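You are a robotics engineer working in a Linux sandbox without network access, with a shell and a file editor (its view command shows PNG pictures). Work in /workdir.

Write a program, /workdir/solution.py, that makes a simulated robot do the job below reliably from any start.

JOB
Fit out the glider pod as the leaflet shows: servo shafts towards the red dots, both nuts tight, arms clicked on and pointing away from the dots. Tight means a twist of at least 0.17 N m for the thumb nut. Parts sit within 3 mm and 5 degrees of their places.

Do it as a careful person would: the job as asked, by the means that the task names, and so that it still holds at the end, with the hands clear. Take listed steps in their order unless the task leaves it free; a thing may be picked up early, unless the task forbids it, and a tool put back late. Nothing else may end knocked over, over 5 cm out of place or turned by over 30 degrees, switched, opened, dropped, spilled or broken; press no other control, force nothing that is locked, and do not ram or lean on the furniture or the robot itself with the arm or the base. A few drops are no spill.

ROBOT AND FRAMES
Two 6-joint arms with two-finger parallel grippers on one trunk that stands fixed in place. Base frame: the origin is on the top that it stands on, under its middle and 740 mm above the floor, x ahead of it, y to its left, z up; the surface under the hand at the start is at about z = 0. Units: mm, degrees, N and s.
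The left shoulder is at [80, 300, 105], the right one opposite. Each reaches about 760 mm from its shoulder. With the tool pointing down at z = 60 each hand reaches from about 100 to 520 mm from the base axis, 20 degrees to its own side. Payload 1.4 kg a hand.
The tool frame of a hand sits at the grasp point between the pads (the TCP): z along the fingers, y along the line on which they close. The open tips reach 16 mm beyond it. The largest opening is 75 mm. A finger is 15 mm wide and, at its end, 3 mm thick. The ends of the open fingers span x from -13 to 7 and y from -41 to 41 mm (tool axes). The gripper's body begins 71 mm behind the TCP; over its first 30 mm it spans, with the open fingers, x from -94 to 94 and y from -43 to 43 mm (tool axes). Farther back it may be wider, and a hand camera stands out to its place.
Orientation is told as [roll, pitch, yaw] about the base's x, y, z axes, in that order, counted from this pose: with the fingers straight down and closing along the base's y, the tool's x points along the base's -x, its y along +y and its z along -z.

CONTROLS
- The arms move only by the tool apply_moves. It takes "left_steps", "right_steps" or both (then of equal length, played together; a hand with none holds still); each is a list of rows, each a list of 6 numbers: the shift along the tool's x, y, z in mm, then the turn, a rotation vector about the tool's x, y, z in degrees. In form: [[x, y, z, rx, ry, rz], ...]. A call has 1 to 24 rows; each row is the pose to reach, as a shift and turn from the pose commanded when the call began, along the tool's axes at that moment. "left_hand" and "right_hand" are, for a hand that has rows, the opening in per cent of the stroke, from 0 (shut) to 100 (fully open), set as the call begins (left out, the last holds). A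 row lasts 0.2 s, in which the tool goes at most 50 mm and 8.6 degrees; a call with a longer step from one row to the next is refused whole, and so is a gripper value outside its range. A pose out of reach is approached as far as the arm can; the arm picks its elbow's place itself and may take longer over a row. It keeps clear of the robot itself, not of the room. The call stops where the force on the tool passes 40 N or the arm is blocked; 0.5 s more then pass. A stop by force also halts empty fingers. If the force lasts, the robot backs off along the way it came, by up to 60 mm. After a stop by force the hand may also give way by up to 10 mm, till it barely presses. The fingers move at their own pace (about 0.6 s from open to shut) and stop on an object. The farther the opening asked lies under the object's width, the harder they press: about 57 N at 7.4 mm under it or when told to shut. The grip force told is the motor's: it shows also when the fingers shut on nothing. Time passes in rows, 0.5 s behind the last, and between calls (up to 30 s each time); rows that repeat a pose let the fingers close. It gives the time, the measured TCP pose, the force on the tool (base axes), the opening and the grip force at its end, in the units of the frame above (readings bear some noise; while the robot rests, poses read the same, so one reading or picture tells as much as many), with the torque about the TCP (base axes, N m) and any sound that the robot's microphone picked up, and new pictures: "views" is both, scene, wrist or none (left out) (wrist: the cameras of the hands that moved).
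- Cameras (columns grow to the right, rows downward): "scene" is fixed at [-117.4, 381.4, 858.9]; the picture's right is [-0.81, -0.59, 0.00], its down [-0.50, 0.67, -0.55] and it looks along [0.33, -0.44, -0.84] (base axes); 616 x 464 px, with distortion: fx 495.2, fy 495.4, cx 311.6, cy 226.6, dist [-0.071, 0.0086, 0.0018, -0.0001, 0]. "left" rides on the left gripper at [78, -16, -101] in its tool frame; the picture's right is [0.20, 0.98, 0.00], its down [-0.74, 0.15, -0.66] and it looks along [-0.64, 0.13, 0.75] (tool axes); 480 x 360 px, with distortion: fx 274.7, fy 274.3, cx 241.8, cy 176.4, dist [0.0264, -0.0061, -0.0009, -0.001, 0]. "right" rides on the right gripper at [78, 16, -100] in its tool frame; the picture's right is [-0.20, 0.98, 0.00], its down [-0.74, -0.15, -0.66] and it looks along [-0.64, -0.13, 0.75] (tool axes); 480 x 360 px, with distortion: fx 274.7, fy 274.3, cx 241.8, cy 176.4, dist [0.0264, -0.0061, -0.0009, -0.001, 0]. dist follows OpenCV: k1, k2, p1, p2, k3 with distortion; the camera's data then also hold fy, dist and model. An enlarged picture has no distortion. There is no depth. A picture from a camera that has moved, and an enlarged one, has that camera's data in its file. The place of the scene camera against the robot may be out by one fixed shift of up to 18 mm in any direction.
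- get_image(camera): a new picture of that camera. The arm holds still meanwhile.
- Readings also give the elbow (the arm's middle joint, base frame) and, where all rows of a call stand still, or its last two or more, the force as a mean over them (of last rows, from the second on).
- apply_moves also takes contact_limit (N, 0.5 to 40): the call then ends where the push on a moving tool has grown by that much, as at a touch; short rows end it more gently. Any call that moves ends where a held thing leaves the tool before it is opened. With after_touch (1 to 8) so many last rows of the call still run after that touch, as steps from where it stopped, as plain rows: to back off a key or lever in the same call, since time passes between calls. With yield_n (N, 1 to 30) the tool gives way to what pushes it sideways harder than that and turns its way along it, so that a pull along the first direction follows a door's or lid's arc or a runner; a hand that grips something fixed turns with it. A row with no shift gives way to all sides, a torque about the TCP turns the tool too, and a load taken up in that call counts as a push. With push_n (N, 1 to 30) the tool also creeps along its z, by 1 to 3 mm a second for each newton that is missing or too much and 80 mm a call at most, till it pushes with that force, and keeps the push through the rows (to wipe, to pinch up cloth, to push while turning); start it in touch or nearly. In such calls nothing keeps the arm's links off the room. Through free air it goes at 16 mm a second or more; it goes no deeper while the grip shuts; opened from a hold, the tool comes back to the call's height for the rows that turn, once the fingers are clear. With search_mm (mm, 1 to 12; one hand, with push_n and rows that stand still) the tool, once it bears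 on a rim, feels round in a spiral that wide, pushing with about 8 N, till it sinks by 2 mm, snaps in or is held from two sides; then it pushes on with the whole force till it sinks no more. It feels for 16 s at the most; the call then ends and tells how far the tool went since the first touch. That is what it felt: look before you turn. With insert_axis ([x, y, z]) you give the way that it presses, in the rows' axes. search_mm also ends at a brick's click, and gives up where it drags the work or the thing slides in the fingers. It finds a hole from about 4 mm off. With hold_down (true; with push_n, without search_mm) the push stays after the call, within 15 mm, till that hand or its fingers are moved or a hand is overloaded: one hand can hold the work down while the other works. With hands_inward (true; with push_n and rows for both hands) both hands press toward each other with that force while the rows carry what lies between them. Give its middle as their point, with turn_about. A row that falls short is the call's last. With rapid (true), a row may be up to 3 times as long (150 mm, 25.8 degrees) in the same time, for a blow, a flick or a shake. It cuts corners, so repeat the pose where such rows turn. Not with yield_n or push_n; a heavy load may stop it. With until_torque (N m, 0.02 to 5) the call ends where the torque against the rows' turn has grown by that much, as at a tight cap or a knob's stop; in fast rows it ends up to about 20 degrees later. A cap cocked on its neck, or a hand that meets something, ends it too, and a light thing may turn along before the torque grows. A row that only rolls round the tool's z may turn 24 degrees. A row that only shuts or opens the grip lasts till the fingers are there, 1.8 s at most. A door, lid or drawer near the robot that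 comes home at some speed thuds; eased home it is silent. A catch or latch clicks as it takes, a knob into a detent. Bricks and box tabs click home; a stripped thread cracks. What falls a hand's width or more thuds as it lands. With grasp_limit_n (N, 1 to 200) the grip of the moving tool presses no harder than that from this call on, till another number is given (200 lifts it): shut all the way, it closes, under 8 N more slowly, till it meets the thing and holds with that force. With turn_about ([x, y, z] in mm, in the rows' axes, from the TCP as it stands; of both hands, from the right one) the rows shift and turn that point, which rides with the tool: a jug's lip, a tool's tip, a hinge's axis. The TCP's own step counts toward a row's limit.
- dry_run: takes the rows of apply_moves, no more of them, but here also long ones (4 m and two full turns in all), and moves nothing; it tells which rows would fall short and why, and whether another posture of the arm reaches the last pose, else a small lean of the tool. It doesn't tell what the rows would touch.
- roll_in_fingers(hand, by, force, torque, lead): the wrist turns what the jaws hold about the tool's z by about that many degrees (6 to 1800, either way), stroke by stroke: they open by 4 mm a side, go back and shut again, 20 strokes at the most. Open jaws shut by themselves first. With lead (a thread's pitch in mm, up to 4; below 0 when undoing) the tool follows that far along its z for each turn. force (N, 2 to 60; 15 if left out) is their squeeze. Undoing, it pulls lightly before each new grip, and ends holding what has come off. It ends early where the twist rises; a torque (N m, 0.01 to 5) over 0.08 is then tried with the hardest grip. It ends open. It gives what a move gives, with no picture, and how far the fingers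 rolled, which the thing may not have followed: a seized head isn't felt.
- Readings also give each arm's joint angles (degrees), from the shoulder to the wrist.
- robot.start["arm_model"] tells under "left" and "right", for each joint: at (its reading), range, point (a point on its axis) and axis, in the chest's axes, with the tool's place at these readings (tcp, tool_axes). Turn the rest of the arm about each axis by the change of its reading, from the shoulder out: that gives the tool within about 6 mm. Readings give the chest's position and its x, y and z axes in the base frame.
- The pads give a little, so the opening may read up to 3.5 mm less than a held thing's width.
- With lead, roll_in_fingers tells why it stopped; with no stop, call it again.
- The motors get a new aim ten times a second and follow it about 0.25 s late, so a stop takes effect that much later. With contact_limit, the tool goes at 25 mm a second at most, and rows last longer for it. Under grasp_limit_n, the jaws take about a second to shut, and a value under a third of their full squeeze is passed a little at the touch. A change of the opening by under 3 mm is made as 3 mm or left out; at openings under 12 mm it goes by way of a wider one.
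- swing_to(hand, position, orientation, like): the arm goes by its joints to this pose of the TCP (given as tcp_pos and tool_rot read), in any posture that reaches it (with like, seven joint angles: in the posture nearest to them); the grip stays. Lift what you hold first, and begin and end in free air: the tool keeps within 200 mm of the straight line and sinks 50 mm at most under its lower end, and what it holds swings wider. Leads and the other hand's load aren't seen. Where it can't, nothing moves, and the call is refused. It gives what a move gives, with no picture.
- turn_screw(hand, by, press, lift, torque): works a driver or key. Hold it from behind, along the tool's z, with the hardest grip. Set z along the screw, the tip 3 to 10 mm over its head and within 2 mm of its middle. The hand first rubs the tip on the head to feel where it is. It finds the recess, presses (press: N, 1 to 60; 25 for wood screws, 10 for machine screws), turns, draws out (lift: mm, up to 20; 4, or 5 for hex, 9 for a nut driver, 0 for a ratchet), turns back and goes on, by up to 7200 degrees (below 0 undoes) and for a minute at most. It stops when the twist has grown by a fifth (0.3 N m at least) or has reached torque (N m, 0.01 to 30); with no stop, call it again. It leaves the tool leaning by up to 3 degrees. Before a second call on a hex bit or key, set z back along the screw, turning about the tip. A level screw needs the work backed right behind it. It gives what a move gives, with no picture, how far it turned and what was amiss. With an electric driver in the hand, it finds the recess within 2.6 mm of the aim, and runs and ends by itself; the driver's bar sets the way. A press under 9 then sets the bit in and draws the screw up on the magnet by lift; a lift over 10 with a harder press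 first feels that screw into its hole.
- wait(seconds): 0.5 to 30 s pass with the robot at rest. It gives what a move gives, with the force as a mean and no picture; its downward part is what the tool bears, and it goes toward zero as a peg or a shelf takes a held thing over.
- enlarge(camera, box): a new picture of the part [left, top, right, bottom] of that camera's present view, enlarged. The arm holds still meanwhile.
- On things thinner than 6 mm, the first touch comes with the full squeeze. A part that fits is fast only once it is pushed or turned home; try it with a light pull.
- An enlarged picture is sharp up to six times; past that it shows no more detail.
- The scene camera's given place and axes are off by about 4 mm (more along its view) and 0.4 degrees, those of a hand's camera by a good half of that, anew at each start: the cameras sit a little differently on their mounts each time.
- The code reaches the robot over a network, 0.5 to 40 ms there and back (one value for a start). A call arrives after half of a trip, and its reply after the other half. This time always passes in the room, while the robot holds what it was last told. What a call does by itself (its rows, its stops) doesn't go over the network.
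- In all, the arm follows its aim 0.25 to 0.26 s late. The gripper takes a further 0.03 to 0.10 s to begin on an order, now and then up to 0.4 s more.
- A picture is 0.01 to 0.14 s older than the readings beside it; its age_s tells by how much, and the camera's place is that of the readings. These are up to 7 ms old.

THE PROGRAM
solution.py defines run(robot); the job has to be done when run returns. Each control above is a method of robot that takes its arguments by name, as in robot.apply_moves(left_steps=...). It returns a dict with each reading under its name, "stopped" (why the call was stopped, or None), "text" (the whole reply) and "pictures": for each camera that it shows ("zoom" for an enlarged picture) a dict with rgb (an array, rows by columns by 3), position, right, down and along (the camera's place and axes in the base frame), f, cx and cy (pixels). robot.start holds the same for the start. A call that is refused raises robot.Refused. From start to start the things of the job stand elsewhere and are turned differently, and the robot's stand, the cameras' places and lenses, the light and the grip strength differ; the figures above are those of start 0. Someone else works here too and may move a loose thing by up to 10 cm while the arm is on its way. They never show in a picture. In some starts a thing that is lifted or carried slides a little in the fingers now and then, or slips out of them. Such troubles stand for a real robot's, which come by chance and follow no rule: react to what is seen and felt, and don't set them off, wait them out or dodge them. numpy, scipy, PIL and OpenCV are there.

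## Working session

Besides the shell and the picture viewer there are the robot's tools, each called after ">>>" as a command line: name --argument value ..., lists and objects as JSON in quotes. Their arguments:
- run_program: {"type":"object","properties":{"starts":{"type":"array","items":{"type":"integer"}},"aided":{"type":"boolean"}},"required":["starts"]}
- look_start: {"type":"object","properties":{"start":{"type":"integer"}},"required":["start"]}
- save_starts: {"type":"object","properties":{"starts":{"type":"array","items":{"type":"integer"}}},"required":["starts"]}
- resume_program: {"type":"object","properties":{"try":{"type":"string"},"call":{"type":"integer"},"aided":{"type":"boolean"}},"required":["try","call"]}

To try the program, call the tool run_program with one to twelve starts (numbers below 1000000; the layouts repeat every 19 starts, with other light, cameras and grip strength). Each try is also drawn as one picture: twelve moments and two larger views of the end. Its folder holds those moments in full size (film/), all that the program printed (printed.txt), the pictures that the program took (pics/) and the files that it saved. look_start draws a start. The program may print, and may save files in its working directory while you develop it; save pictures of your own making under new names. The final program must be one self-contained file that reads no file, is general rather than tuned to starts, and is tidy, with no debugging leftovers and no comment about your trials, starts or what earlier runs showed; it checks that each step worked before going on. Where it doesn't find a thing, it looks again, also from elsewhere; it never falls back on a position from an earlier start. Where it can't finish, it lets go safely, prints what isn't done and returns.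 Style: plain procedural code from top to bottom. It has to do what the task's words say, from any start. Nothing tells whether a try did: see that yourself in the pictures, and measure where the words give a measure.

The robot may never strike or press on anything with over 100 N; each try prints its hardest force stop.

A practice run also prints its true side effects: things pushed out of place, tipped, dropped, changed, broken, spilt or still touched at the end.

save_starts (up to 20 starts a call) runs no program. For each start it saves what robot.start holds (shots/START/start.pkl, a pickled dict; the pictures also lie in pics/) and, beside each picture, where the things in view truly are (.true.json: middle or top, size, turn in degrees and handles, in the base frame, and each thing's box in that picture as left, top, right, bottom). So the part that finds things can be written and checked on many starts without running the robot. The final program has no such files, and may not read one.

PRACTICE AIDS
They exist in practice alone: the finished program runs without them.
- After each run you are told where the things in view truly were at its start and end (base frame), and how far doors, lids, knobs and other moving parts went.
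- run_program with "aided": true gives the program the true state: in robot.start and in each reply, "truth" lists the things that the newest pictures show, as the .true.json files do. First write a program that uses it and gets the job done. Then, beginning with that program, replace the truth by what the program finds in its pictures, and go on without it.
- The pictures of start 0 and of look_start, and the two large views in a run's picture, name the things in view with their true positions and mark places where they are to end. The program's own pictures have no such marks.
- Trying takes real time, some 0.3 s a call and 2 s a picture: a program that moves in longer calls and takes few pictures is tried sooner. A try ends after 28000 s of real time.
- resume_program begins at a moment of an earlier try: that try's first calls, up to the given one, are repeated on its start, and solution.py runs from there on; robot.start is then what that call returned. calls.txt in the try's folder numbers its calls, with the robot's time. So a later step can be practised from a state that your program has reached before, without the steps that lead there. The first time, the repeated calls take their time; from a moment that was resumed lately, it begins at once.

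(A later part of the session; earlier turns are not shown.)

```bash
cd /workdir && cat src/f_handle.py
```

```text
# ---------------------------------------------------------------- choosing a grip

# For each kind: the tool's turn on it, its width there, the fingertips' height on it and how little that grip is liked.
GRIPS = {
    "servo": [(0, 20, 29.5, 0), (180, 20, 29.5, 1), (90, 54, 20, 3), (270, 54, 20, 3)],
    "frame": [(0, 56, -1, 0), (180, 56, -1, 0)],
    "nut": [(turn, 24, 4.5, 0) for turn in range(0, 360, 20)],
    "arm": [(0, 11.6, 3.5, 0)],
    "battery": [(0, 29, 19, 0), (180, 29, 19, 0), (90, 52, 19, 3), (270, 52, 19, 3)],
}
# For a tumbled thing's x, y and z axes: the point between pads that close along it, and its width there.
PINCHES = {
    "servo": [((0, 0, 28), 54), ((0, 0, 22), 20), ((-3, 0, 19.5), 39)],
    "nut": [((0, 0, 9.2), 24), ((0, 0, 9.2), 24), ((0, 0, 6.5), 13)],
    "arm": [((-10.5, 0, 8), 33), ((0, 0, 5), 11.6), ((0, 0, 5), 10)],
    "battery": [((0, 0, 14.5), 52), ((0, 0, 14.5), 29), ((0, 0, 14.5), 29)],
}
COUNTS = {"servo": 3, "frame": 1, "nut": 2, "arm": 3, "battery": 1}
HEIGHTS = {"servo": 46, "frame": 4, "nut": 13, "arm": 10, "battery": 29}
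DEPTHS = {"servo": 27, "frame": 17, "nut": 12.5, "arm": 4.5, "battery": 16}   # from the first touch to its place
SHUT = 3   # under this opening the fingers are empty
FLAT = ("nut", "arm", "battery")   # one view can't tell their depth from their tilt: both are kept unless they have slid
TURNS = {"servo": [0], "frame": [0, 180], "nut": range(0, 360, 20), "arm": [0], "battery": [0, 180]}


def goals(pod):
    """The leaflet's steps: each part's kind and its pose on the pod."""
    steps = [("servo", shifted(0, y, DECK - 27.1)) for y in POCKETS] + [("frame", shifted(z=DECK + 2.2, rz=90))]
    steps += [("nut", shifted(0, y, DECK + 6.1)) for y in STUDS] + [("arm", shifted(10.1, y, DECK + 14.5)) for y in POCKETS]
    return [(kind, pod @ pose) for kind, pose in steps + [("battery", shifted(0, BAY, DECK - 16, rz=90))]]


def grips_for(kind):
    grips = []
    for turn, width, height, cost in GRIPS[kind]:
        for lean in [0, 12, -12, 24, -24, 34] + [-37] * (kind == "nut"):
            pose = shifted(z=height + 0.08 * abs(lean), rz=turn) @ shifted(ry=-lean) @ shifted(z=15) @ DOWN
            grips.append(SimpleNamespace(pose=pose, turn=turn, lean=lean, width=width, opening=min(75, width + 20),
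                                         over=HEIGHTS[kind] - height + 8, cost=cost + abs(lean) / 5))
    return sorted(grips, key=lambda grip: grip.cost)


def tumbled_grips(kind, lie):
    """The grips that close along a level axis of a tumbled thing, with the pads' lowest corner under it."""
    pose, grips = at_rest(kind, lie.turn), []
    top = carried(pose, np.vstack(SHAPES[kind]))[:, 2].max()
    for axis, (point, width) in zip(pose[:3, :3].T, PINCHES[kind]):
        x, y, z = carried(pose, point)
        tips, heading = max(0.8, z - 7), round(np.degrees(np.arctan2(axis[1], axis[0])))
        for turn in (heading - 90, heading + 90) if abs(axis[2]) < 0.1 else ():
            for lean in (0, 15, -15, 25, -25, 34, -34, 42, 50):
                tool = shifted(x, y, tips, rz=turn) @ shifted(ry=-lean) @ DOWN @ shifted(-np.clip(lean / 6, -4.4, 4.4), 0, -15)
                grips.append(SimpleNamespace(pose=inv(pose) @ tool, turn=turn, lean=lean, width=width,
                                             opening=min(75, width + 18), over=top - tips + 8, cost=abs(lean) / 10))
    return grips


def reaches(hand, tool, lift, margin):
    return solve(hand, raised(tool, lift), margin) is not None and solve(hand, tool, margin + 1) is not None


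def allowed(job, hand, tool, grip):
    """Tells whether the robot would take the open fingers down to this pose and a little past it, with its other arm out of the way."""
    if min(norm(tool[:2, 3] - place) for place in [(0, 0)] + [one.points[0, :2] for one in job.hands]) > 240:
        return True
    park_other(job, hand)
    if abs(hand.width - grip.opening) > 3:
        stand(job, hand, 1, grip.opening)
    over, near, end = lifted(hand, tool), solve(hand, raised(tool, grip.over), 0), solve(hand, shifted(-2, 0, -2) @ tool, 0)
    return all(joints is not None for joints in (over, near, end)) and passable(
        job, hand, [*np.linspace(hand.joints, over, 7)[1:], *np.linspace(over, near, 4)[1:], end])


def pick_cost(job, hand, thing, pose, grip, margin=2.5, most=np.inf):
    """How awkward it is to take the thing at this pose with this grip; infinite where it can't be done, or passes the most."""
    tool, points = pose @ grip.pose, hand_points(grip.opening)
    points, rear = carried(tool, points), carried(tool, points[points[:, 2] < -20])
    low = points[points[:, 2] < 10]
    clutter = max(0, 5 - on_map(job.free_distance, low).min()) if len(low) else 0
    cost = 0.5 * clutter + 0.6 * np.clip((on_map(job.wide_heights, rear) - rear[:, 2]).max(), 0, 10)
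    if rear[:, 2].min() < 2 or cost > most or not reaches(hand, tool, grip.over, margin):
        return np.inf
    room = clearance(job, points, thing)
    cost += 0.8 * max(0, 10 - room)
    return grip.cost + cost if room > 1 and cost <= most and allowed(job, hand, tool, grip) else np.inf


def fitting_pose(job, hand, thing, goal, grip, margin=2.5):
    """The goal, turned as the thing's shape allows, that this hand and grip reach best; or None."""
    if thing.kind == "nut" and grip.lean or thing.kind == "servo" and grip.width > 20:
        return None
    poses = [goal @ shifted(rz=turn) for turn in TURNS[thing.kind]]
    poses.sort(key=lambda pose: abs(wrapped(yaw_of(pose @ grip.pose @ DOWN) - bearing(hand, goal[:3, 3]))))
    tool = poses[0] @ grip.pose
    if reaches(hand, tool, max(DEPTHS[thing.kind] + 6, grip.over), margin) and clearance(job, carried(tool, BODY)) > 5:
        return poses[0]
    return None


def free_places(job, thing, middle):
    """Places on the table with room for the thing, the nearest to a middle first."""
    places = np.array([(x, y, 0) for x in range(90, 480, 15) for y in range(-420, 421, 15)], float)
    places = places[on_map(job.free_distance, places) > (27 if thing.kind in ("nut", "arm") else 37)]
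    chosen = []
    for place in places[np.argsort(norm(places - middle, axis=1))]:
        if all(norm(place - other) > 40 for other in chosen) and clearance(job, place[None] + (0, 0, 10), thing) > 42:
            chosen.append(place)
    return chosen


def ranked(job, thing, pose, grips, most=np.inf):
    """The cost, hand and grip of all that can take the thing at this pose, the best first; what has failed counts less."""
    holds = [(pick_cost(job, hand, thing, pose, grip, most=most) + 3 * job.tried.count((hand.name, grip.turn, grip.lean)), hand, grip)
             for hand in job.hands for grip in grips]
    return sorted((one for one in holds if one[0] < np.inf), key=lambda one: one[0])


def put_downs(job, thing, holds, turn, places):
    """The ways to take the thing by one of these holds and set it down at one of the places with this turn from upright."""
    resting = at_rest(thing.kind, turn)
    for place in places:
        for cost, hand, grip in holds:
            for roll in (0, 45, -45, 70, -70, 95, -95):
                pose = shifted(*place, rz=bearing(hand, place) + roll - yaw_of(resting @ grip.pose @ DOWN)) @ resting
                if pick_cost(job, hand, thing, pose, grip, 4, 2.9) < np.inf:
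                    yield SimpleNamespace(thing=thing, hand=hand, grip=grip, pose=pose, final=False, cost=cost + 20)


def plan_turn(job, thing):
    """How to turn a tumbled thing toward upright; failing that, how to bring it where there is room, or the other hand gets it."""
    grips, after = tumbled_grips(thing.kind, thing.lie), thing.lie.after
    turning = [grip for grip in grips if carried(at_rest(thing.kind, after) @ grip.pose, hand_points(75))[:, 2].min() > -1.5]
    places, passing = free_places(job, thing, thing.pose[:3, 3]), None
    for way in put_downs(job, thing, ranked(job, thing, thing.pose, turning, 3), after, places):
        return way
    holds = ranked(job, thing, thing.pose, grips)
    holds = [next(one for one in holds if one[1] is hand) for hand in job.hands if any(one[1] is hand for one in holds)]
    for way in put_downs(job, thing, holds, thing.lie.turn, places):
        if any(put_downs(job, thing, ranked(job, thing, way.pose, turning, 1.5), after, places)):
            return way
        if not passing and len(holds) == 1 and any(hand is not way.hand for _, hand, _ in ranked(job, thing, way.pose, grips, 1.5)):
            passing = way
    return passing


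def plan(job, thing, goal):
    """How to take the thing: hand, grip and the pose to bring it to, which is the goal or a place to grip it anew."""
    if thing.lie:
        return plan_turn(job, thing)
    grips = grips_for(thing.kind)
    holds = ranked(job, thing, thing.pose, grips)
    for cost, hand, grip in holds:
        pose = fitting_pose(job, hand, thing, goal, grip)
        if pose is not None:
            return SimpleNamespace(thing=thing, hand=hand, grip=grip, pose=pose, final=True, cost=cost)
    if thing.kind == "frame":
        return None
    fitting = [(hand, grip) for hand in job.hands for grip in grips
               if not grip.lean and fitting_pose(job, hand, thing, goal, grip, 4) is not None]
    places = free_places(job, thing, (thing.pose[:3, 3] + goal[:3, 3]) / 2 - (60, 0, 0))[:30]
    for way in put_downs(job, thing, holds[:3], (0, 0, 0), places):
        if any(pick_cost(job, hand, thing, way.pose, grip, 7, 3) < 3.5 for hand, grip in fitting):
            return way
    return None


# ---------------------------------------------------------------- picking up and putting down

def middle_of(thing):
    return carried(thing.pose, (0, 0, 0.7 * HEIGHTS[thing.kind]))


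def find_tumbled(view, thing):
    """Corrects a tumbled thing's pose across the line of sight. Tells whether it is where it was thought to be."""
    if not shows(view, middle_of(thing)):
        return True
    ways = [(*axis, 0, 0, 0) for axis in view.camera[:3, :2].T]
    one = climb(ballots_for([view], thing.kind), thing.kind, thing.pose, ways, (2, 1, 0.5))
    thing.pose = one.pose
    return one.share > 0.4


def find_again(job, hand, thing):
    """Looks closely at a loose thing and corrects its pose. Tells whether it is where it was thought to be."""
    views = look(job, hand, middle_of(thing), 75 if thing.kind == "frame" else 38)
    if thing.lie:
        return find_tumbled(views[1], thing)
    guesses = [(thing.pose, 4), (thing.pose, 8)]
    for one in spot_anywhere(job, views[0], thing.kind):
        turn = yaw_of(inv(one.pose) @ thing.pose)
        if apart(one.pose, thing.pose) < 15 and (thing.kind == "nut" or abs(turn) < 15):
            guesses.append((levelled(one.pose) @ shifted(rz=turn if thing.kind == "nut" else 0), 2))
    fits = [fit(views, OUTLINES[thing.kind], guess, (5, 5, 4, 0.05, 0.05, 8), reach, solids_at(thing.kind, guess))
            for guess, reach in guesses]
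    best = max(fits, key=lambda one: one.hits)
    if best.share > KNOWN[thing.kind] and best.hits > 0.5 * len(OUTLINES[thing.kind]):
        thing.pose, thing.state, thing.score = settled(views[1], thing.kind, best.pose), "loose", np.inf
        return True
    forget(job, thing)
    return False


def find_held(hand, views):
    """Corrects how the held thing sits in the fingers, down which it may have slid. Tells whether it is there."""
    thing = hand.held
    views = [SimpleNamespace(**{**vars(view), "hidden": None}) for view in views]
    pivot = inv(thing.in_hand) @ shifted(z=10)
    tries = [(0, (3, 0.6, 3, 0.7, 4, 0.7), 2.5, 4)]
    if thing.kind in FLAT:
        tries = [(0, (1, 1, 0.02, 0.1, 0.05, 4), 2.5, 1.2), (0, (3, 1, 3, 0.3, 4, 4), 3, 4)]
    best, needed = None, KNOWN[thing.kind] - 0.16
    for sunk, spread, reach, shift in tries + [(sunk, (4, 1, 4, 1, 8, 4), 6, 20) for sunk in (0, 6)]:
        guess = raised(thing.pose, -sunk)
        one = fit(views, OUTLINES[thing.kind], guess, spread, reach, solids_at(thing.kind, guess), pivot)
        if one.share > needed and norm(one.pose[:3, 3] - thing.pose[:3, 3]) < shift:
            best, needed = one.pose, one.share + 0.2
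    if best is not None:
        thing.pose, thing.in_hand = best, inv(true_tool(hand)) @ best
    return best is not None


def holding(hand, grip):
    return grip.width - 5 < hand.width < grip.width + 3


def hover(job, hand, tool, grip):
    """Takes the other arm out of the way and this open hand high over a pose. Tells whether it got there."""
    park_other(job, hand)
    calibrate(hand)
    return travel(job, hand, lifted(hand, tool), grip.opening)


def come_near(job, hand, tool, grip):
    """Takes the fingers to just above what they are to grip at this pose. Tells whether they got there."""
    over = solve(hand, raised(tool, grip.over), 1)
    return over is not None and follow(job, hand, between(hand, hand.joints, over))


def grasp(job, hand, tool, grip):
    """Lowers the fingers to this pose and shuts them, anew if they end too high or too low. Tells whether they hold."""
    glide(job, hand, raised(tool, 5), 8)
    for _ in range(4):
        glide(job, hand, tool, 3)
        if norm(true_tool(hand)[:3, 3] - tool[:3, 3]) > 5:
            break
        stand(job, hand, 1, 0)
        found = holding(hand, grip)
        if found and abs(true_tool(hand)[2, 3] - tool[2, 3]) < 2:
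            return True
        stand(job, hand, 1, grip.opening)
        if not found:
            break
    rise(job, hand, grip.over + 6)
    return False


def pick(job, way):
    """Takes the thing and lifts it a little. Tells whether the hand holds it."""
    thing, hand, grip = way.thing, way.hand, way.grip
    if not hover(job, hand, thing.pose @ grip.pose, grip) or not thing.lie and not find_again(job, hand, thing):
        return False
    for _ in range(3):
        if not come_near(job, hand, thing.pose @ grip.pose, grip) or not find_again(job, hand, thing):
            return False
        if apart(true_tool(hand), thing.pose @ grip.pose) < 3:
            break
    else:
        return False
    way.origin, tool = thing.pose, thing.pose @ grip.pose
    if not grasp(job, hand, tool, grip):
        return False
    strike_off(job, thing)
    thing.state, thing.in_hand, hand.held = "held", inv(true_tool(hand)) @ thing.pose, thing
    thing.in_hand[1, 3] = inv(grip.pose)[1, 3]   # the fingers have centred it
    gripped_at = true_tool(hand)[2, 3]
    glide(job, hand, raised(tool, grip.over + 2), 6)
    if true_tool(hand)[2, 3] < gripped_at + 4:   # it is fast to something
        let_go(job, hand, grip)
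        return False
    return holding(hand, grip) and (bool(thing.lie) or find_held(hand, look(job, hand, middle_of(thing), 45)))


def let_go(job, hand, grip):
    """Opens the fingers and takes them up off the thing."""
    if hand.held:
        hand.held.state, hand.held = "loose", None
    stand(job, hand, 1, grip.width + 12)
    rise(job, hand, grip.over + 8)


def put_down(job, way, pose):
    """Sets the held thing down at this pose, unless the hand lands on something first. Tells whether it is upright there."""
    thing, hand = way.thing, way.hand
    if not travel(job, hand, solve(hand, raised(pose @ way.grip.pose, way.grip.over), 0.5)) or hand.width < SHUT:
        return False
    if not thing.lie:
        find_held(hand, look(job, hand, middle_of(thing), 45))
    tool = pose @ inv(thing.in_hand)
    if not glide(job, hand, raised(tool, 5), 6) and hand.width < SHUT:
        return False
    glide(job, hand, raised(tool, -4), 2)
    if true_tool(hand)[2, 3] > tool[2, 3] + 4 and pose is not way.origin:
        set_heights(job, np.maximum(job.heights, 5.0 * footprint(pose, np.full(3, 10))))   # this place isn't chosen again
        rise(job, hand, way.grip.over)
        return False
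    let_go(job, hand, way.grip)
    if thing.lie:
        return False
    thing.pose = levelled(thing.pose)
    return find_again(job, hand, thing)
```

```bash
cd /workdir && cat src/g_fit.py src/h_main.py
```

```text
# ---------------------------------------------------------------- fitting the parts

PITCH, TIGHT = 0.8, 0.3   # of the thumb nuts, in mm and N m
# How far over its place a part stands when the fingers have brought it in, how far at most, and the push that gets it there.
ENTERED = {"servo": (1.8, 6, 10), "frame": (1.8, 5, 10), "nut": (6.5, 7.5, 6), "arm": (2.2, 2.2, 8), "battery": (2, 6, 10)}


def line_up(job, hand, pose):
    """Brings the held thing down to a pose close over the pod, by sight of both. Tells whether it could see them."""
    located, thing = False, hand.held
    stops = [shifted(z=height) for height in (8, 4, 2, 0, 0, 0)]
    if thing.kind == "frame":   # it hides the pod, which is therefore looked at from beside
        stops.insert(0, shifted(-55, 0, 10))
    for stop in stops:
        glide(job, hand, stop @ pose @ inv(thing.in_hand), 8)
        views = look(job, hand, middle_of(thing), 45)
        if not find_held(hand, views):
            return False
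        located |= relocate(job, views)
        miss = as_step(inv(pose) @ thing.pose)
        if stop[2, 3] < 4 and norm(miss[:2]) < 0.6 and abs(miss[3:]).max() < 0.6:
            break
    return located


def height_over(way):
    return way.thing.pose[2, 3] - way.pose[2, 3]


def push(job, hand, force, **options):
    """Presses straight down with this force."""
    return stand(job, hand, 8, push_n=force, insert_axis=(-true_tool(hand)[2, :3]).tolist(), **options)


def ease_off(job, hand):
    """Takes the push off what the tool bears on."""
    for _ in range(6):
        force = stand(job, hand, 2)[hand.name + "_ft_force"][2]
        if force < 3:
            break
        rise(job, hand, force, 4)


def snapped(job):
    return any("snap" in sound or "click" in sound for sound in job.heard)


def click_on(job, hand):
    """Pushes the arm onto its shaft, ever harder, till it snaps. Tells whether it did."""
    for force in (14, 20, 26, 32):
        if not snapped(job):
            push(job, hand, force)
    ease_off(job, hand)
    return snapped(job)


def enter(job, way):
    """Lowers the part into its place, feeling for it where it keeps landing on a rim. Tells whether it went in."""
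    hand, kind = way.hand, way.thing.kind
    snug, slack, force = ENTERED[kind]
    for attempt in range(5):
        if not holding(hand, way.grip) or not line_up(job, hand, raised(way.pose, DEPTHS[kind] + 2)):
            return False
        job.heard = []
        rise(job, hand, snug - 5.5 - height_over(way), 2.5)
        if height_over(way) > snug:
            push(job, hand, force)
        if height_over(way) > slack and attempt:
            push(job, hand, force, search_mm=4)
        ease_off(job, hand)
        if snapped(job) and kind == "arm" or height_over(way) < slack and (kind != "arm" or click_on(job, hand)):
            return holding(hand, way.grip)
        rise(job, hand, DEPTHS[kind] + 12 - height_over(way), 4)
    return False


def roll_range(hand, tool):
    """How far the tool can roll from this pose, backward and forward."""
    limits = []
    for step in (-5, 5):
        angle = 0
        while abs(angle) < 80 and solve(hand, tool @ shifted(rz=angle + step), 3) is not None:
            angle += step
        limits.append(angle)
    return limits


def roll_of(hand, tool):
    return yaw_of(inv(tool) @ true_tool(hand))


def roll_to(job, hand, tool, angle, **options):
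    """Rolls about the axis of this pose to an angle from it. Tells whether it got there."""
    start = roll_of(hand, tool)
    angles = np.linspace(start, angle, int(abs(angle - start) / 7) + 2)[1:]
    path = [solve(hand, tool @ shifted(rz=one), 0) for one in angles]
    return follow(job, hand, [joints for joints in path if joints is not None], **options)


def twist(job, hand, turn):
    """Rolls the tool by a few degrees. Gives the torque against it."""
    return act(job, hand, [(0, 0, 0, 0, 0, turn)] * 4)[hand.name + "_moment"][2]


def screw_down(job, way):
    """Turns the nut that the hand holds on its stud, stroke by stroke. Tells whether it got tight."""
    hand, height = way.hand, height_over(way)
    back, forth = roll_range(hand, raised(way.pose, height / 2) @ way.grip.pose)
    hand.held, way.thing.state, idle = None, "loose", []
    for _ in range(3600 // (forth - back) + 2):
        tool = raised(way.pose, height) @ way.grip.pose
        start = roll_of(hand, tool)
        free = roll_to(job, hand, raised(tool, -1), forth, until_torque=0.15)
        if free:
            idle.append(twist(job, hand, 1))
        while not free and roll_of(hand, tool) < forth and holding(hand, way.grip):
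            if twist(job, hand, 3) > np.median(idle or [0.1]) + TIGHT:
                return True
        height = max(0, height - PITCH * (roll_of(hand, tool) - start) / 360)
        stand(job, hand, 1, way.grip.width + 10)
        roll_to(job, hand, tool, back)
        glide(job, hand, tool @ shifted(rz=back))
        stand(job, hand, 1, 0)
        if not holding(hand, way.grip):
            break
    return False


def in_place(job, hand, thing, goal):
    """Looks how a part lies on the pod, if need be from several sides. Tells whether that is as it should."""
    play, tilt = 1.5 if thing.kind == "battery" else 0.1, 0.1 if thing.kind in FLAT else 2
    tool = true_tool(hand)
    for turn in (0, 25, -25):
        if turn and not travel(job, hand, lifted(hand, tool @ shifted(rz=turn))):
            continue
        thing.pose = goal
        views = look(job, hand, carried(goal, (0, 0, HEIGHTS[thing.kind])), 45)
        relocate(job, views)
        one = fit(views, OUTLINES[thing.kind], goal, (play, play, 3, tilt, tilt, 3), 3, solids_of(job.things))
        thing.pose, miss = one.pose, as_step(inv(goal) @ one.pose)
        if one.share > KNOWN[thing.kind] - 0.05 and norm(miss[:2]) < 2.8 and abs(miss[2]) < 2.2 and abs(miss[3:]).max() < 4:
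            return True
    return False


def tighten_again(job, way):
    """Takes hold of a nut on its stud anew and turns it on. Tells whether it is tight and in its place."""
    thing, hand, tool = way.thing, way.hand, way.pose @ way.grip.pose
    if not hover(job, hand, tool, way.grip) or not come_near(job, hand, raised(tool, 5), way.grip):
        return False
    relocate(job, look(job, hand, middle_of(thing), 45))
    thing.pose = raised(way.pose, np.clip(height_over(way), 0, 6))
    if not grasp(job, hand, thing.pose @ way.grip.pose, way.grip):
        return False
    tight = screw_down(job, way)
    let_go(job, hand, way.grip)
    return in_place(job, hand, thing, way.pose) and tight


def install(job, way):
    """Takes the held part to the pod and makes it fast. Tells whether it is in its place."""
    thing, hand = way.thing, way.hand
    over = lifted(hand, raised(way.pose, DEPTHS[thing.kind] + 14) @ inv(thing.in_hand), 0)
    if not travel(job, hand, over) or not enter(job, way):
        return False
    fast = thing.kind != "nut" or screw_down(job, way)
    let_go(job, hand, way.grip)
    if in_place(job, hand, thing, way.pose) and fast:
        return True
    return thing.kind == "nut" and (tighten_again(job, way) or tighten_again(job, way))


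# ---------------------------------------------------------------- the job

def choose(job, kind, goal):
    """The best way to bring a loose part of this kind to the goal; where there is none, it looks around anew."""
    for turned in (6, -10, 14, None):
        loose = [thing for thing in job.things if thing.kind == kind and thing.state == "loose"]
        doubtful = [thing for thing in job.things if thing.kind == kind and thing.state == "doubtful"]
        for things in ([thing for thing in loose if apart(thing.pose, goal) < 20], loose, doubtful):
            ways = [way for way in (plan(job, thing, goal) for thing in things) if way]
            if ways:
                return min(ways, key=lambda way: way.cost)
        if turned is not None:
            for hand in job.hands:
                views = survey(job, hand, turned)
                map_table(job, views)
                search(job, hand, kind, views)
    raise Unfinished("no %s is to be found within reach" % kind)


def empty_hand(job, way):
    """Sets down what is still in the fingers, or forgets what has left them."""
    thing, hand = way.thing, way.hand
    for _ in range(2):
        if hand.held and hand.width > SHUT:
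            put_down(job, way, way.origin)
    if hand.held and hand.width > SHUT:
        raise Unfinished("the %s can't be set down" % thing.kind)
    if hand.held:
        forget(job, thing)
        hand.held = None


def fit_part(job, kind, goal):
    """Brings one part to its place, by stops on the table where it needs another grip. Gives the way that did it."""
    job.tried = []
    for _ in range(14):
        way = job.way = choose(job, kind, goal)
        if not pick(job, way):
            job.tried.append((way.hand.name, way.grip.turn, way.grip.lean))
        elif way.final and install(job, way):
            way.thing.state = "fitted"
            return way
        elif way.final:
            job.tried.append((way.hand.name, way.grip.turn, way.grip.lean))
        elif put_down(job, way, way.pose):
            continue
        empty_hand(job, way)
        look_around(job, way.hand, way.thing)
    raise Unfinished("the %s doesn't go into its place" % kind)


def fit_out(job):
    """Takes the leaflet's steps in their order."""
    nuts = []
    for kind, goal in goals(job.pod.pose):
        way = fit_part(job, kind, goal)
        if kind == "nut":
            nuts.append(way)
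        if kind == "nut" and len(nuts) == len(STUDS):   # the frame settles under the second nut, which may slacken the first
            if not tighten_again(job, nuts[0]) and not tighten_again(job, nuts[0]):
                raise Unfinished("the first nut doesn't stay tight")
            nuts[0].thing.state = "fitted"


def new_job(robot):
    return SimpleNamespace(
        robot=robot, hands=[new_hand(robot.start, name) for name in ("left", "right")], things=[], heard=[], tried=[], way=None,
        shown=np.zeros((len(LEVELS), *MAP_SHAPE), bool), clear=np.zeros((len(LEVELS), *MAP_SHAPE), bool),
        bright=np.zeros(MAP_SHAPE, bool), leaflet_distance=np.full(MAP_SHAPE, 500.0))


def run(robot):
    job = new_job(robot)
    try:
        take_stock(job)
        fit_out(job)
        print("The pod is fitted out.")
    except (Unfinished, robot.Refused) as trouble:
        fitted = [thing.kind for thing in job.things if thing.state == "fitted"]
        missing = ["%s (%d)" % (kind, count - fitted.count(kind)) for kind, count in COUNTS.items() if fitted.count(kind) < count]
        print("Stopped: %s. Not fitted: %s." % (trouble, ", ".join(missing)))
    for hand in job.hands:
        try:
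            if hand.held:
                empty_hand(job, job.way)
            park(job, hand)
        except (Unfinished, robot.Refused) as trouble:
            print("The %s hand stays where it is: %s." % (hand.name, trouble))
```

```bash
cd /workdir && cat src/d_motion.py; cat src/x_dev.py src/x_exp.py src/x_drop2.py; cat tmp/lib0.py
```

```text
# ---------------------------------------------------------------- moving

CLEAR_HEIGHT = 98   # over everything on the table but the leaflet
FIXTURES = [solid((-50, 50), (-50, 50), (0, 100)), solid((-25, 25), (-25, 25), (0, 900)),
            solid((0, 110), (250, 350), (0, 110)), solid((0, 110), (-350, -250), (0, 110))]
BODY = np.array([(x, y, -71) for x in np.linspace(-94, 6, 5) for y in (-43, 0, 43)]   # the gripper, its camera and the wrist
                + [(x, y, z) for x, z in ((30, -105), (60, -100), (84, -93), (100, -108), (-130, -140)) for y in (-30, 0, 30)])
CELL, MAP_CORNER, MAP_SHAPE = 4.0, np.array([-40.0, -640.0]), (200, 320)
LEVELS = np.arange(0, 90, 10)
BOX = np.array([(x, y, z) for x in (-1, 0, 1) for y in (-1, 1) for z in (-1, 1)])


class Unfinished(Exception):
    """The job can't be carried on."""


def cells_of(points):
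    return np.round((np.asarray(points)[..., :2] - MAP_CORNER) / CELL).astype(np.int32)


def on_map(grid, points):
    cells = np.clip(cells_of(points), 0, np.array(MAP_SHAPE) - 1)
    return grid[cells[..., 0], cells[..., 1]]


def footprint(pose, half):
    """The cells of the map under a solid."""
    corners = cv2.convexHull(np.ascontiguousarray(cells_of(carried(pose, BOX * half))[:, ::-1]))
    return cv2.fillConvexPoly(np.zeros(MAP_SHAPE, np.uint8), corners, 1) > 0


def widened(grid, margin):
    return cv2.dilate(grid, cv2.getStructuringElement(cv2.MORPH_ELLIPSE, (2 * round(margin / CELL) + 1,) * 2))


def solids_of(things):
    return [one for thing in things if thing.state != "doubtful" for one in solids_at(thing.kind, thing.pose)]


def hand_points(width, held=None):
    """Points all over the gripper and what it holds, in the tool frame."""
    corners = np.vstack([finger_sections(width, side)[:-1] for side in (-1, 1)])
    points = [BODY, corners.reshape(-1, 3), (corners[:, :2] + corners[:, 2:]).reshape(-1, 3) / 2]
    if held:
        points += [carried(pose, BOX * half) for pose, half in solids_at(held.kind, held.in_hand)]
    return np.vstack(points)


def clearance(job, points, apart_from=None):
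    """How far the nearest of these points is from the things, the robot's fixed parts and the leaning leaflet."""
    least = on_map(job.leaflet_distance, points - 0.45 * points[:, 2:] * (1, 0, 0)).min()
    for pose, half in FIXTURES + solids_of(t for t in job.things if t is not apart_from and t.state != "held"):
        beyond = abs(carried(inv(pose), points)) - half
        least = min(least, (norm(np.maximum(beyond, 0), axis=1) + np.minimum(beyond.max(1), 0)).min())
    return least


def act(job, hand, rows, opening=None, **options):
    """One call of apply_moves; the opening is in mm."""
    if opening is not None:
        options[hand.name + "_hand"] = float(np.clip(opening / 0.75, 0, 100))
    options[hand.name + "_steps"] = [[float(value) for value in row] for row in rows]
    reply = job.robot.apply_moves(**options)
    take_readings(hand, reply)
    job.heard += [line for line in reply["text"].splitlines() if line.strip().startswith("heard")]
    return reply


def stand(job, hand, rows, opening=None, **options):
    return act(job, hand, np.zeros((rows, 6)), opening, **options)


def trace(job, hand, corners, pace, opening=None, **options):
    """Goes from the first of these poses, where it is, through the others, at most so many mm a row. Tells whether it got to their end."""
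    poses = corners[:1]
    for corner in corners[1:]:
        last, step = poses[-1], as_step(inv(poses[-1]) @ corner)
        count = int(max(norm(step[:3]) / pace, norm(step[3:]) / 7.2)) + 1
        poses += [last @ shifted(*step * (k + 1) / count) for k in range(count)]
    for first in range(0, len(poses) - 1, 24):
        rows = [as_step(inv(poses[first]) @ pose) for pose in poses[first + 1:first + 25]]
        if act(job, hand, rows, opening, **options)["stopped"]:
            return False
    return True


def glide(job, hand, target, pace=12, **options):
    """Takes the true tool straight to a near pose."""
    return trace(job, hand, [true_tool(hand), target], pace, **options)


def rise(job, hand, height, pace=6):
    """Takes the tool straight up, or with a height below 0 down."""
    return glide(job, hand, raised(true_tool(hand), height), pace)


def follow(job, hand, path, opening=None, pace=48, **options):
    """Goes through joint angles row by row."""
    return trace(job, hand, [chain(hand, joints)[0] for joints in [hand.joints] + path], pace, opening, **options)


def passable(job, hand, path):
    """Asks the robot, which keeps its arms off itself and off each other, whether it would go through these joint angles."""
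    picked = [path[k] for k in np.unique(np.linspace(0, len(path) - 1, 24).round().astype(int))]
    rows = [as_step(inv(chain(hand, hand.joints)[0]) @ chain(hand, joints)[0]).tolist() for joints in picked]
    return "fall short" not in job.robot.dry_run(**{hand.name + "_steps": rows})["text"]


def lifted(hand, pose, height=CLEAR_HEIGHT):
    """The joint angles over a pose with hand and load above a height.

    The tool leans out where the wrist needs it, and fingers that point at the arm's base are drawn back from it.
    """
    outward = shifted(rz=bearing(hand, pose[:3, 3]))[:3, 0]
    points, way = hand_points(hand.width, hand.held), outward * max(0, -pose[:3, 2] @ outward) + (0, 0, 1)
    for lean in range(0, 60, 5):
        leaned = turned_about(carried(pose, (0, 0, 35)), lean * np.cross(outward, (0, 0, 1))) @ pose
        joints = solve(hand, shifted(*way * max(0, height - carried(leaned, points)[:, 2].min())) @ leaned, 1.5)
        if joints is not None:
            return joints
    return None


def posed(hand, joints):
    posture = chain(hand, joints)
    return true_pose(hand, posture, posture[0])


def between(hand, start, end):
    """Joint angles row by row from one posture to another, with a soft start and end."""
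    poses = [chain(hand, start + (end - start) * share)[0] for share in np.linspace(0, 1, 7)]
    steps = np.array([as_step(inv(a) @ b) for a, b in zip(poses, poses[1:])])
    count = int(6 * max(norm(steps[:, :3], axis=1).max() / 34, norm(steps[:, 3:], axis=1).max() / 6.2)) + 1
    shares = np.linspace(0, 1, count + 1)[1:]
    return [start + (end - start) * (share - 0.04 * np.sin(2 * np.pi * share)) for share in shares]


def route(job, hand, end):
    """Joint angles row by row: those that lead up, and those that lead across by the freest way and down to the end."""
    points, best = hand_points(75, hand.held), None
    for height, drawn_in in ((0, False), (0, True), (25, False), (25, True)):
        ends = [lifted(hand, posed(hand, joints), CLEAR_HEIGHT + height) for joints in (hand.joints, end)]
        if ends[1] is None:
            continue
        if ends[0] is None:   # at the edge of its range, the arm is lifted from the shoulder
            ends[0] = hand.joints - (0, 18, 0, 0, 0, 0)
        if drawn_in:
            ends[1:1] = [np.r_[joints[0], 0, 100, 70, 90, joints[5]] for joints in ends]
        across = [joints for a, b in zip(ends, ends[1:]) for joints in between(hand, a, b)]
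        room = min(clearance(job, carried(posed(hand, joints), points)) for joints in across)
        if best is None or room > best[0] + 3:
            best = room, between(hand, hand.joints, ends[0]), across + between(hand, ends[-1], end)
        if room > 12:
            break
    if best is None:
        raise Unfinished("the %s arm finds no way" % hand.name)
    return best[1:]


def terrain(job):
    """The least height at which a load passes each place."""
    heights = job.heights
    for pose, half in FIXTURES + solids_of(thing for thing in job.things if thing.state != "held"):
        heights = np.maximum(heights, footprint(pose, half) * carried(pose, BOX * half)[:, 2].max())
    return widened(heights, 12) + 14


def tracks(hand, heights, start, end):
    """Level tracks from one place to another, each by way of a third; short ones over the bare table come first."""
    price, found = 0.2 + np.clip((widened(heights, 16) - 20) / 45, 0, 1), []
    for turn in range(-40, 101, 5):
        for radius in range(200, 501, 30):
            corners = np.array([start, carried(shifted(*hand.points[0], rz=-hand.side * turn), (radius, 0, 0))[:2], end])
            lengths = np.r_[0, np.cumsum(norm(np.diff(corners, axis=0), axis=1))]
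            along = np.linspace(0, lengths[-1], int(lengths[-1] / 14) + 2)
            track = np.array([np.interp(along, lengths, values) for values in corners.T]).T
            found.append((on_map(price, track).mean() * lengths[-1], track))
    return [track for _, track in sorted(found, key=lambda one: one[0])]


def low_route(job, hand, end):
    """Joint angles row by row that take a load to the end as low as may be, where a fall would do no harm; or None."""
    heights, points = terrain(job), hand_points(hand.width, hand.held)
    ranked = tracks(hand, heights, true_tool(hand)[:2, 3], posed(hand, end)[:2, 3])
    for track in (ranked[k] for k in (0, 2, 5, 10, 20, 40)):
        poses = [posed(hand, joints) for joints in np.linspace(hand.joints, end, len(track))]
        poses = [shifted(*place, rz=bearing(hand, place) - bearing(hand, pose[:3, 3])) @ shifted(*-pose[:3, 3]) @ pose
                 for pose, place in zip(poses, track)]
        needs = [(on_map(heights, there) - there[:, 2]).max() for there in (carried(pose, points) for pose in poses)]
        path = [lifted(hand, raised(pose, need), 0) for pose, need in zip(poses, maximum_filter1d(needs, 3))] + [end]
        if all(joints is not None and clearance(job, carried(posed(hand, joints), points)) > 6 for joints in path[:-1]):
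            if passable(job, hand, path):
                return path
    return None


def travel(job, hand, end, opening=None):
    """Takes the arm to these joint angles; the fingers move once they are clear. Tells whether it got there."""
    if end is None:
        return False
    low = hand.held and low_route(job, hand, end)
    if low:
        return follow(job, hand, low, pace=24)
    up, onward = route(job, hand, end)
    if opening is None or len(up) < 2 and abs(up[0] - hand.joints).max() < 1:
        return follow(job, hand, up + onward, opening)
    return follow(job, hand, up) and follow(job, hand, onward, opening)


def station(hand, inward, radius, height, roll):
    """The joint angles with the fingers down, by their bearing from the arm's base and their roll, both counted inward."""
    wrist = shifted(*hand.points[0][:2], height, rz=-hand.side * inward) @ shifted(radius + 44, rz=-hand.side * roll)
    return lifted(hand, wrist @ shifted(-44) @ DOWN)


def park(job, hand):
    end = station(hand, -25, 190, 145, 0)
    if end is not None and abs(hand.joints - end).max() > 8:
        travel(job, hand, end)


def park_other(job, hand):
    park(job, job.hands[hand is job.hands[0]])


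import pickle,time,sys,os
np.set_printoptions(precision=2,suppress=True,linewidth=200)
VIEWS=[];NCALL=[0];LAST={};FITS=[]
def say(*a): print(*[('%.2f'%x if isinstance(x,float) else x) for x in a],file=LOG,flush=True)
LOG=open('log.txt','w')
class Spy:
    def __init__(s,r): s.r=r;s.start=r.start;s.Refused=r.Refused
    def __getattr__(s,n):
        def f(**k):
            NCALL[0]+=1;rep=getattr(s.r,n)(**k)
            if 'truth' in rep and rep['truth']: LAST['truth']=rep['truth']
            if 't' in rep: LAST['reply']={a:b for a,b in rep.items() if a!='pictures'}
            extra=[l for l in rep['text'].split('\n') if not l.strip().startswith(('t:','left_','right_','chest','left joints allow','right joints allow','stops so far')) and l.strip()] if 't' in rep else []
            if rep.get('stopped') or extra: say('  #%d'%NCALL[0],n,'STOP' if rep.get('stopped') else '',rep.get('stopped') or '',' | '.join(extra)[:500])
            return rep
        return f
_look=look
def look(*a,**k):
    v=_look(*a,**k);VIEWS.append([SimpleNamespace(**{**vars(x),'rgb':None,'channels':None,'hand':x.hand.name,'hidden':cv2.imencode('.png',x.hidden.astype(np.uint8))[1]}) for x in v])
    for x in v: x.index=len(VIEWS)-1
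    return v
_fit=fit
def fit(views,outline,guess,spread,reach,solids=(),pivot=np.eye(4)):
    f=_fit(views,outline,guess,spread,reach,solids,pivot);who=sys._getframe(1).f_code.co_name
    if who not in('<listcomp>','spot','<genexpr>'):
        say('    v%d'%views[0].index,who,'sh',float(f.share),f.hits,as_step(inv(guess@pivot)@f.pose@pivot))
        FITS.append(dict(view=views[0].index,who=who,cams=[v.camera for v in views],outline=outline,guess=guess,spread=spread,reach=reach,solids=list(solids),pivot=pivot,pose=f.pose))
    return f
def dump(job):
    r=job.robot;job.robot=None;pickle.dump((VIEWS,FITS,job),open('views.pkl','wb'));job.robot=r
def checkpoint(job,*more):
    r=job.robot;job.robot=None;pickle.dump((job,more),open('ck_%d.pkl'%NCALL[0],'wb'));job.robot=r;say('CK',NCALL[0])
def restore(robot,run,call):
    job,more=pickle.load(open('/workdir/runs/%s/ck_%d.pkl'%(run,call),'rb'));job.robot=Spy(robot);NCALL[0]=call
    if 'left_tcp_pos' in robot.start: [take_readings(h,robot.start) for h in job.hands]
    return (job,*more)
def state(hand,tag='',goal=None):
    r=LAST['reply'];h=hand.name
    say('  #%d'%NCALL[0],tag,'' if goal is None else as_step(inv(goal)@true_tool(hand)@(hand.held.in_hand if hand.held else np.eye(4))),'F',np.array(r[h+'_ft_force']),'M',np.array(r[h+'_moment']),'w',r[h+'_gripper_width'],r[h+'_grasp_force'],'t',r['t'])
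def truth(name):
    for t in LAST.get('truth',[]):
        if name in t['name']: say('     truth',t['name'],t['centre'],t['yaw'],t['tilt'],t['foot_top_z'])
def spy(name,after):
    f=globals()[name]
    def g(*a,**k):
        r=f(*a,**k);after(r,*a,**k);return r
    globals()[name]=g
spy('twist',lambda r,job,hand,turn: say('    twist',turn,r,hand.width))
spy('choose',lambda w,job,kind,goal: say('WAY #%d'%NCALL[0],kind,w.hand.name,w.grip.width,w.grip.lean,w.final,w.thing.pose[:3,3],float(yaw_of(w.thing.pose)),'' if not w.thing.lie else 'TURN' if abs(w.pose[2,:3]-w.thing.pose[2,:3]).max()>0.01 else 'MOVE'))
spy('pick',lambda r,job,w: state(w.hand,'pick %s'%r))
spy('line_up',lambda r,job,h,p: state(h,'lined %s'%r,p))
spy('push',lambda r,job,h,f,**k: state(h,'push %s %s'%(f,k or ''),LAST['goal']))
spy('enter',lambda r,job,w: state(w.hand,'enter %s'%r,w.pose))
spy('screw_down',lambda r,job,w: say('  screw',r))
spy('click_on',lambda r,job,h: state(h,'click %s'%r,LAST['goal']))
spy('tighten_again',lambda r,job,w: say('  again',r))
_stand=stand
def stand(job,hand,rows,opening=None,**k):
    z=true_tool(hand)[2,3];r=_stand(job,hand,rows,opening,**k);fr=sys._getframe(1)
    if fr.f_code.co_name=='grasp' and opening==0: say('    shut dz',float(z-fr.f_locals['tool'][2,3]),as_step(inv(fr.f_locals['tool'])@true_tool(hand))[:3],hand.width)
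    return r
spy('come_near',lambda r,job,h,tool,g: state(h,'near %s %s'%(r,h.joints),raised(tool,g.over)))
_glide=glide
def glide(job,hand,target,*a,**k):
    r=_glide(job,hand,target,*a,**k)
    if sys._getframe(1).f_code.co_name=='grasp' and norm(true_tool(hand)[:3,3]-target[:3,3])>3: state(hand,'  off %s'%hand.joints,target)
    return r
spy('in_place',lambda r,job,h,t,g: say('  in_place',r,as_step(inv(g)@t.pose)))
spy('survey',lambda r,job,h,*a: say('  survey',h.name))
spy('take_stock',lambda r,job: (say('stock',[(t.kind+'?'*(t.state=='doubtful'),*np.round(t.pose[:2,3]).astype(int).tolist()) for t in job.things]),checkpoint(job)))
spy('fit_part',lambda r,job,k,g: (job.__dict__.setdefault('done',[]).append(r),checkpoint(job)))
_install=install
def install(job,way): LAST['goal']=way.pose;return _install(job,way)
_new_job=new_job
def new_job(robot):
    if RESUME:
        job=restore(robot,*RESUME)[0];job.heard=[]
    else: job=_new_job(Spy(robot))
    LAST['job']=job;return job
_take_stock=take_stock
def take_stock(job):
    if not RESUME: _take_stock(job)
_fit_part=fit_part
def fit_part(job,kind,goal):
    for w in getattr(job,'done',[]):
        if w.thing.kind==kind and apart(w.pose,goal)<15: return w
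    return _fit_part(job,kind,goal)
_tighten_again=tighten_again
def tighten_again(job,way): return any(w.thing.kind=='arm' for w in getattr(job,'done',[])) or _tighten_again(job,way)
_run=run
def run(robot):
    try: _run(robot)
    except Exception:
        import traceback;say(traceback.format_exc());print('CRASH',traceback.format_exc()[-300:])
    finally: dump(LAST['job']);say('END',NCALL[0])

spy('low_route',lambda p,job,h,end: say('  low', None if p is None else ' '.join('%d'%carried(posed(h,j),hand_points(h.width,h.held))[:,2].min() for j in p)))
spy('look_around',lambda r,job,h,p: (say('  around',[(t.kind+'?'*(t.state=='doubtful')+'~'*bool(t.lie),*np.round(t.pose[:3,3]).astype(int).tolist()) for t in job.things if t.state!='fitted']),checkpoint(job)))

_passable=passable
def passable(job,hand,path):
    r=_passable(job,hand,path)
    if not r and sys._getframe(1).f_code.co_name=='low_route': say('  impassable')
    return r
def lie_text(one): return '%s sh %.2f at %s'%('up' if one.lie is None else tuple(int(x) for x in one.lie.turn),one.share,one.pose[:3,3].round())
_lie_at=lie_at
def lie_at(views,kind,point):
    one=_lie_at(views,kind,point);LAST['lie']=lie_text(one);say('    lie',sys._getframe(1).f_code.co_name,len(views),kind,LAST['lie']);return one
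_find_tumbled=find_tumbled
def find_tumbled(view,thing):
    p=thing.pose;r=_find_tumbled(view,thing);say('    tumbled v%d'%view.index,r,thing.pose[:3,3]-p[:3,3]);return r
spy('put_down',lambda r,job,w,p: state(w.hand,'put %s at %s'%(r,p[:3,3].round())))

# experiment: every part (but the frame) is dropped once on the table instead of being installed
DROPPED=[];_install2=install
def tr(kind,p):
    ts=[t for t in LAST.get('truth',[]) if kind in t['name'] and (kind!='servo' or 'arm' not in t['name']) and 'holder' not in t['name']]
    if ts:
        t=min(ts,key=lambda t:norm(np.array(t['centre'][:2])-p[:2]));return (t['centre'],t['yaw'],t['tilt'])
def install(job,way):
    hand,thing=way.hand,way.thing;kind=thing.kind
    if kind=='frame' or any(apart(p,way.pose)<5 and k==kind for k,p in DROPPED): return _install2(job,way)
    DROPPED.append((kind,way.pose));rng=np.random.default_rng(int(abs(job.pod.pose[0,3])*1000)+len(DROPPED))
    az=rng.uniform(0,2*np.pi) if kind in('arm','nut') else 0;tilt=rng.uniform(30,60)*rng.choice([-1,1]);end=None
    for place in [p for p in free_places(job,thing,way.origin[:3,3]*(1,1,0)) if on_map(job.free_distance,p)>45 and clearance(job,p[None]+(0,0,10),thing)>55]:
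        for roll in (0,45,-45,90,-90):
            for sg in (1,-1):
                pose=shifted(*place[:2],42,rz=bearing(hand,place)+roll-yaw_of(way.grip.pose@DOWN))@shifted(rx=sg*tilt*np.cos(az),ry=sg*tilt*np.sin(az))
                tool=pose@inv(thing.in_hand);pts=carried(tool,hand_points(75,thing))
                if end is None and pts[:,2].min()>8 and clearance(job,pts)>12 and lifted(hand,tool) is not None: end=solve(hand,tool,2)
        if end is not None: break
    if end is None: say('noplace',kind);return _install2(job,way)
    travel(job,hand,end);stand(job,hand,3,way.grip.width+20);p=thing.pose;hand.held=None;rise(job,hand,30);stand(job,hand,1,0);hand.held=thing;thing.pose=p
    say('DROP #%d'%NCALL[0],kind,place);return False
spy('examine',lambda r,job,h,kind,p: say('  EXAM #%d v%d'%(NCALL[0],len(VIEWS)-1),kind,p,LAST.get('lie'),'true',tr(kind,p)))
_fit_part2=fit_part
def fit_part(job,kind,goal):
    try: return _fit_part2(job,kind,goal)
    except Unfinished as e:
        say('FAILED',kind,e)
        if kind in('nut','frame'): LAST['bad']=1
tighten_again=lambda job,way: True
def fit_out(job):
    for kind,goal in goals(job.pod.pose): fit_part(job,kind,goal)
import glob as _g
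exec(''.join(open(f).read() for f in sorted(_g.glob('/workdir/src/[a-h]_*.py'))))
import pickle
from PIL import Image
np.set_printoptions(precision=2,suppress=True,linewidth=200)
from vis import tile
def bright(rgb): return np.clip(255*(rgb/255.)**.75,0,255).astype(np.uint8)
def overlay(view,outline,pose,sc=1,solids=()):
    im=cv2.resize(bright(view.rgb),None,fx=sc,fy=sc,interpolation=cv2.INTER_CUBIC)
    for u in (edge_places(view,visible_part(view,outline,pose,solids),pose)[1]+.5)*sc-.5: cv2.circle(im,(int(u[0]*8),int(u[1]*8)),8,(255,0,255),-1,cv2.LINE_AA,3)
    return im
import functools,os,glob
@functools.lru_cache(4)
def load_run(r):
    d='/workdir/runs/'+r.replace('_','_start');V,F,job=pickle.load(open(d+'/views.pkl','rb'))
    files=sorted((f for f in glob.glob(d+'/pics/*.png') if not os.path.basename(f).startswith('000_')),key=lambda f:int(os.path.basename(f).split('_')[0]))
    flat=[x for vs in V for x in vs]
    for x,f in zip(flat,files[-len(flat):] if len(files)>=len(flat) else files): x.file=f
    return V,F,job
def get_view(r,i,j=-1):
    v=load_run(r)[0][i][j];rgb=(np.array(Image.open(v.file).convert('RGB')) if v.rgb is None else v.rgb).astype(np.float32)
    return SimpleNamespace(**{**vars(v),'rgb':rgb,'channels':with_yellowness(rgb),'hidden':v.hidden if v.hidden.dtype==bool else cv2.imdecode(v.hidden,0)>0})
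```

```bash
cd /workdir && cat tmp/sd.py; ls runs | tail -12; python tmp/sd.py 034_140 | cut -c1-200 | head -90
```

```text
# sd.py RUN_START : compact story of a drop experiment
import re,sys
out=[]
for l in open(f'/workdir/runs/{sys.argv[1].replace("_","_start")}/log.txt'):
    w=l.split()
    if l.startswith('WAY'): out.append('|%s%s%s/%s/%s%s'%(w[2][0],w[1],w[3][0].upper(),w[4][:2],w[5],' '+w[-1][0] if w[-1] in('TURN','MOVE') else '' if w[6]=='True' else ' r'))
    elif l.startswith('DROP'): out.append('\nDROP')
    elif l.startswith('FAILED'): out.append('FAILED(%s)'%l[7:40].strip())
    elif 'EXAM' in l:
        m=re.search(r'(v\d+) \w+ \[.*?\] (up|\(.*?\)) sh (\S+) at \[(.*?)\] true (.*)',l)
        if m: out.append('X[%s %s %s t%s]'%(m[1],m[2].replace(' ','').replace('(','').replace(',0)',''),m[3][2:],m[5].split(',')[-1].strip(' )') ))
    elif 'tumbled' in l and 'False' in l: out.append('TUMB!'+w[1])
    elif ' lined False' in l: out.append('LINE!')
    elif re.search('(pick|enter|click|screw|in_place|again) False',l): out.append(re.search('(pick|enter|click|screw|in_place|again) False',l)[1].upper()+'!')
    elif ' put False' in l: out.append('p')
    elif 'STOP' in l and 'torque grew' not in l: out.append('STOP(%s %s)'%(w[0],re.sub(r'.*?hand\): ','',l,count=1)[4:18]))
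    elif 'leant' in l: out.append('LEANT'+w[0])
    elif l.startswith('  survey') and out and out[-1][0]!='S': out.append('Survey')
    elif 'in_place True' in l: out.append('OK')
print(' '.join(out))
027_start112
028_start112
029_start112
030_start112
031_start112
032_start112
034_start114
034_start117
034_start140
034_start141
034_start144
034_start146
|s#127L/20/12 
DROP X[v44 0,76 78 t74] |s#180L/20/24 OK |s#237L/20/24 
DROP X[v63 90,0 86 t90] |s#284L/20/15 M p X[v70 0,76 67 t74] |s#325L/20/-15 T p Survey X[v85 up 57 t0] Survey |s#418L/20/0 OK Survey FAILED(servo no servo is to be found wit) |f#609R/56/0 OK |n#656R/2
DROP X[v166 up 97 t0] |n#761R/24/0 OK |n#896R/24/0 r |n#925L/24/0 
DROP X[v187 0,180 79 t180] |n#999L/24/50 M p X[v194 0,180 72 t180] |n#1040L/24/-34 T TUMB!v195 PICK! X[v201 0,180 73 t180] |n#1072L/24/15 M p X[v208 0,180 77 t179] |n#1115L/24/15 M p X[v215 0,180 74 t
DROP X[v280 0,-180 96 t179] X[v283 up 73 t0] |a#1568R/11/12 OK |a#1630R/11/0 
DROP X[v302 0,-16 98 t16] X[v305 0,-180 99 t179] |a#1691R/33/0 M p X[v312 0,-180 99 t179] |a#1740R/33/0 M TUMB!v313 PICK! X[v319 0,-180 90 t179] |a#1772R/11/15 T PICK! X[v326 0,-16 99 t16] |a#1813R/11
```

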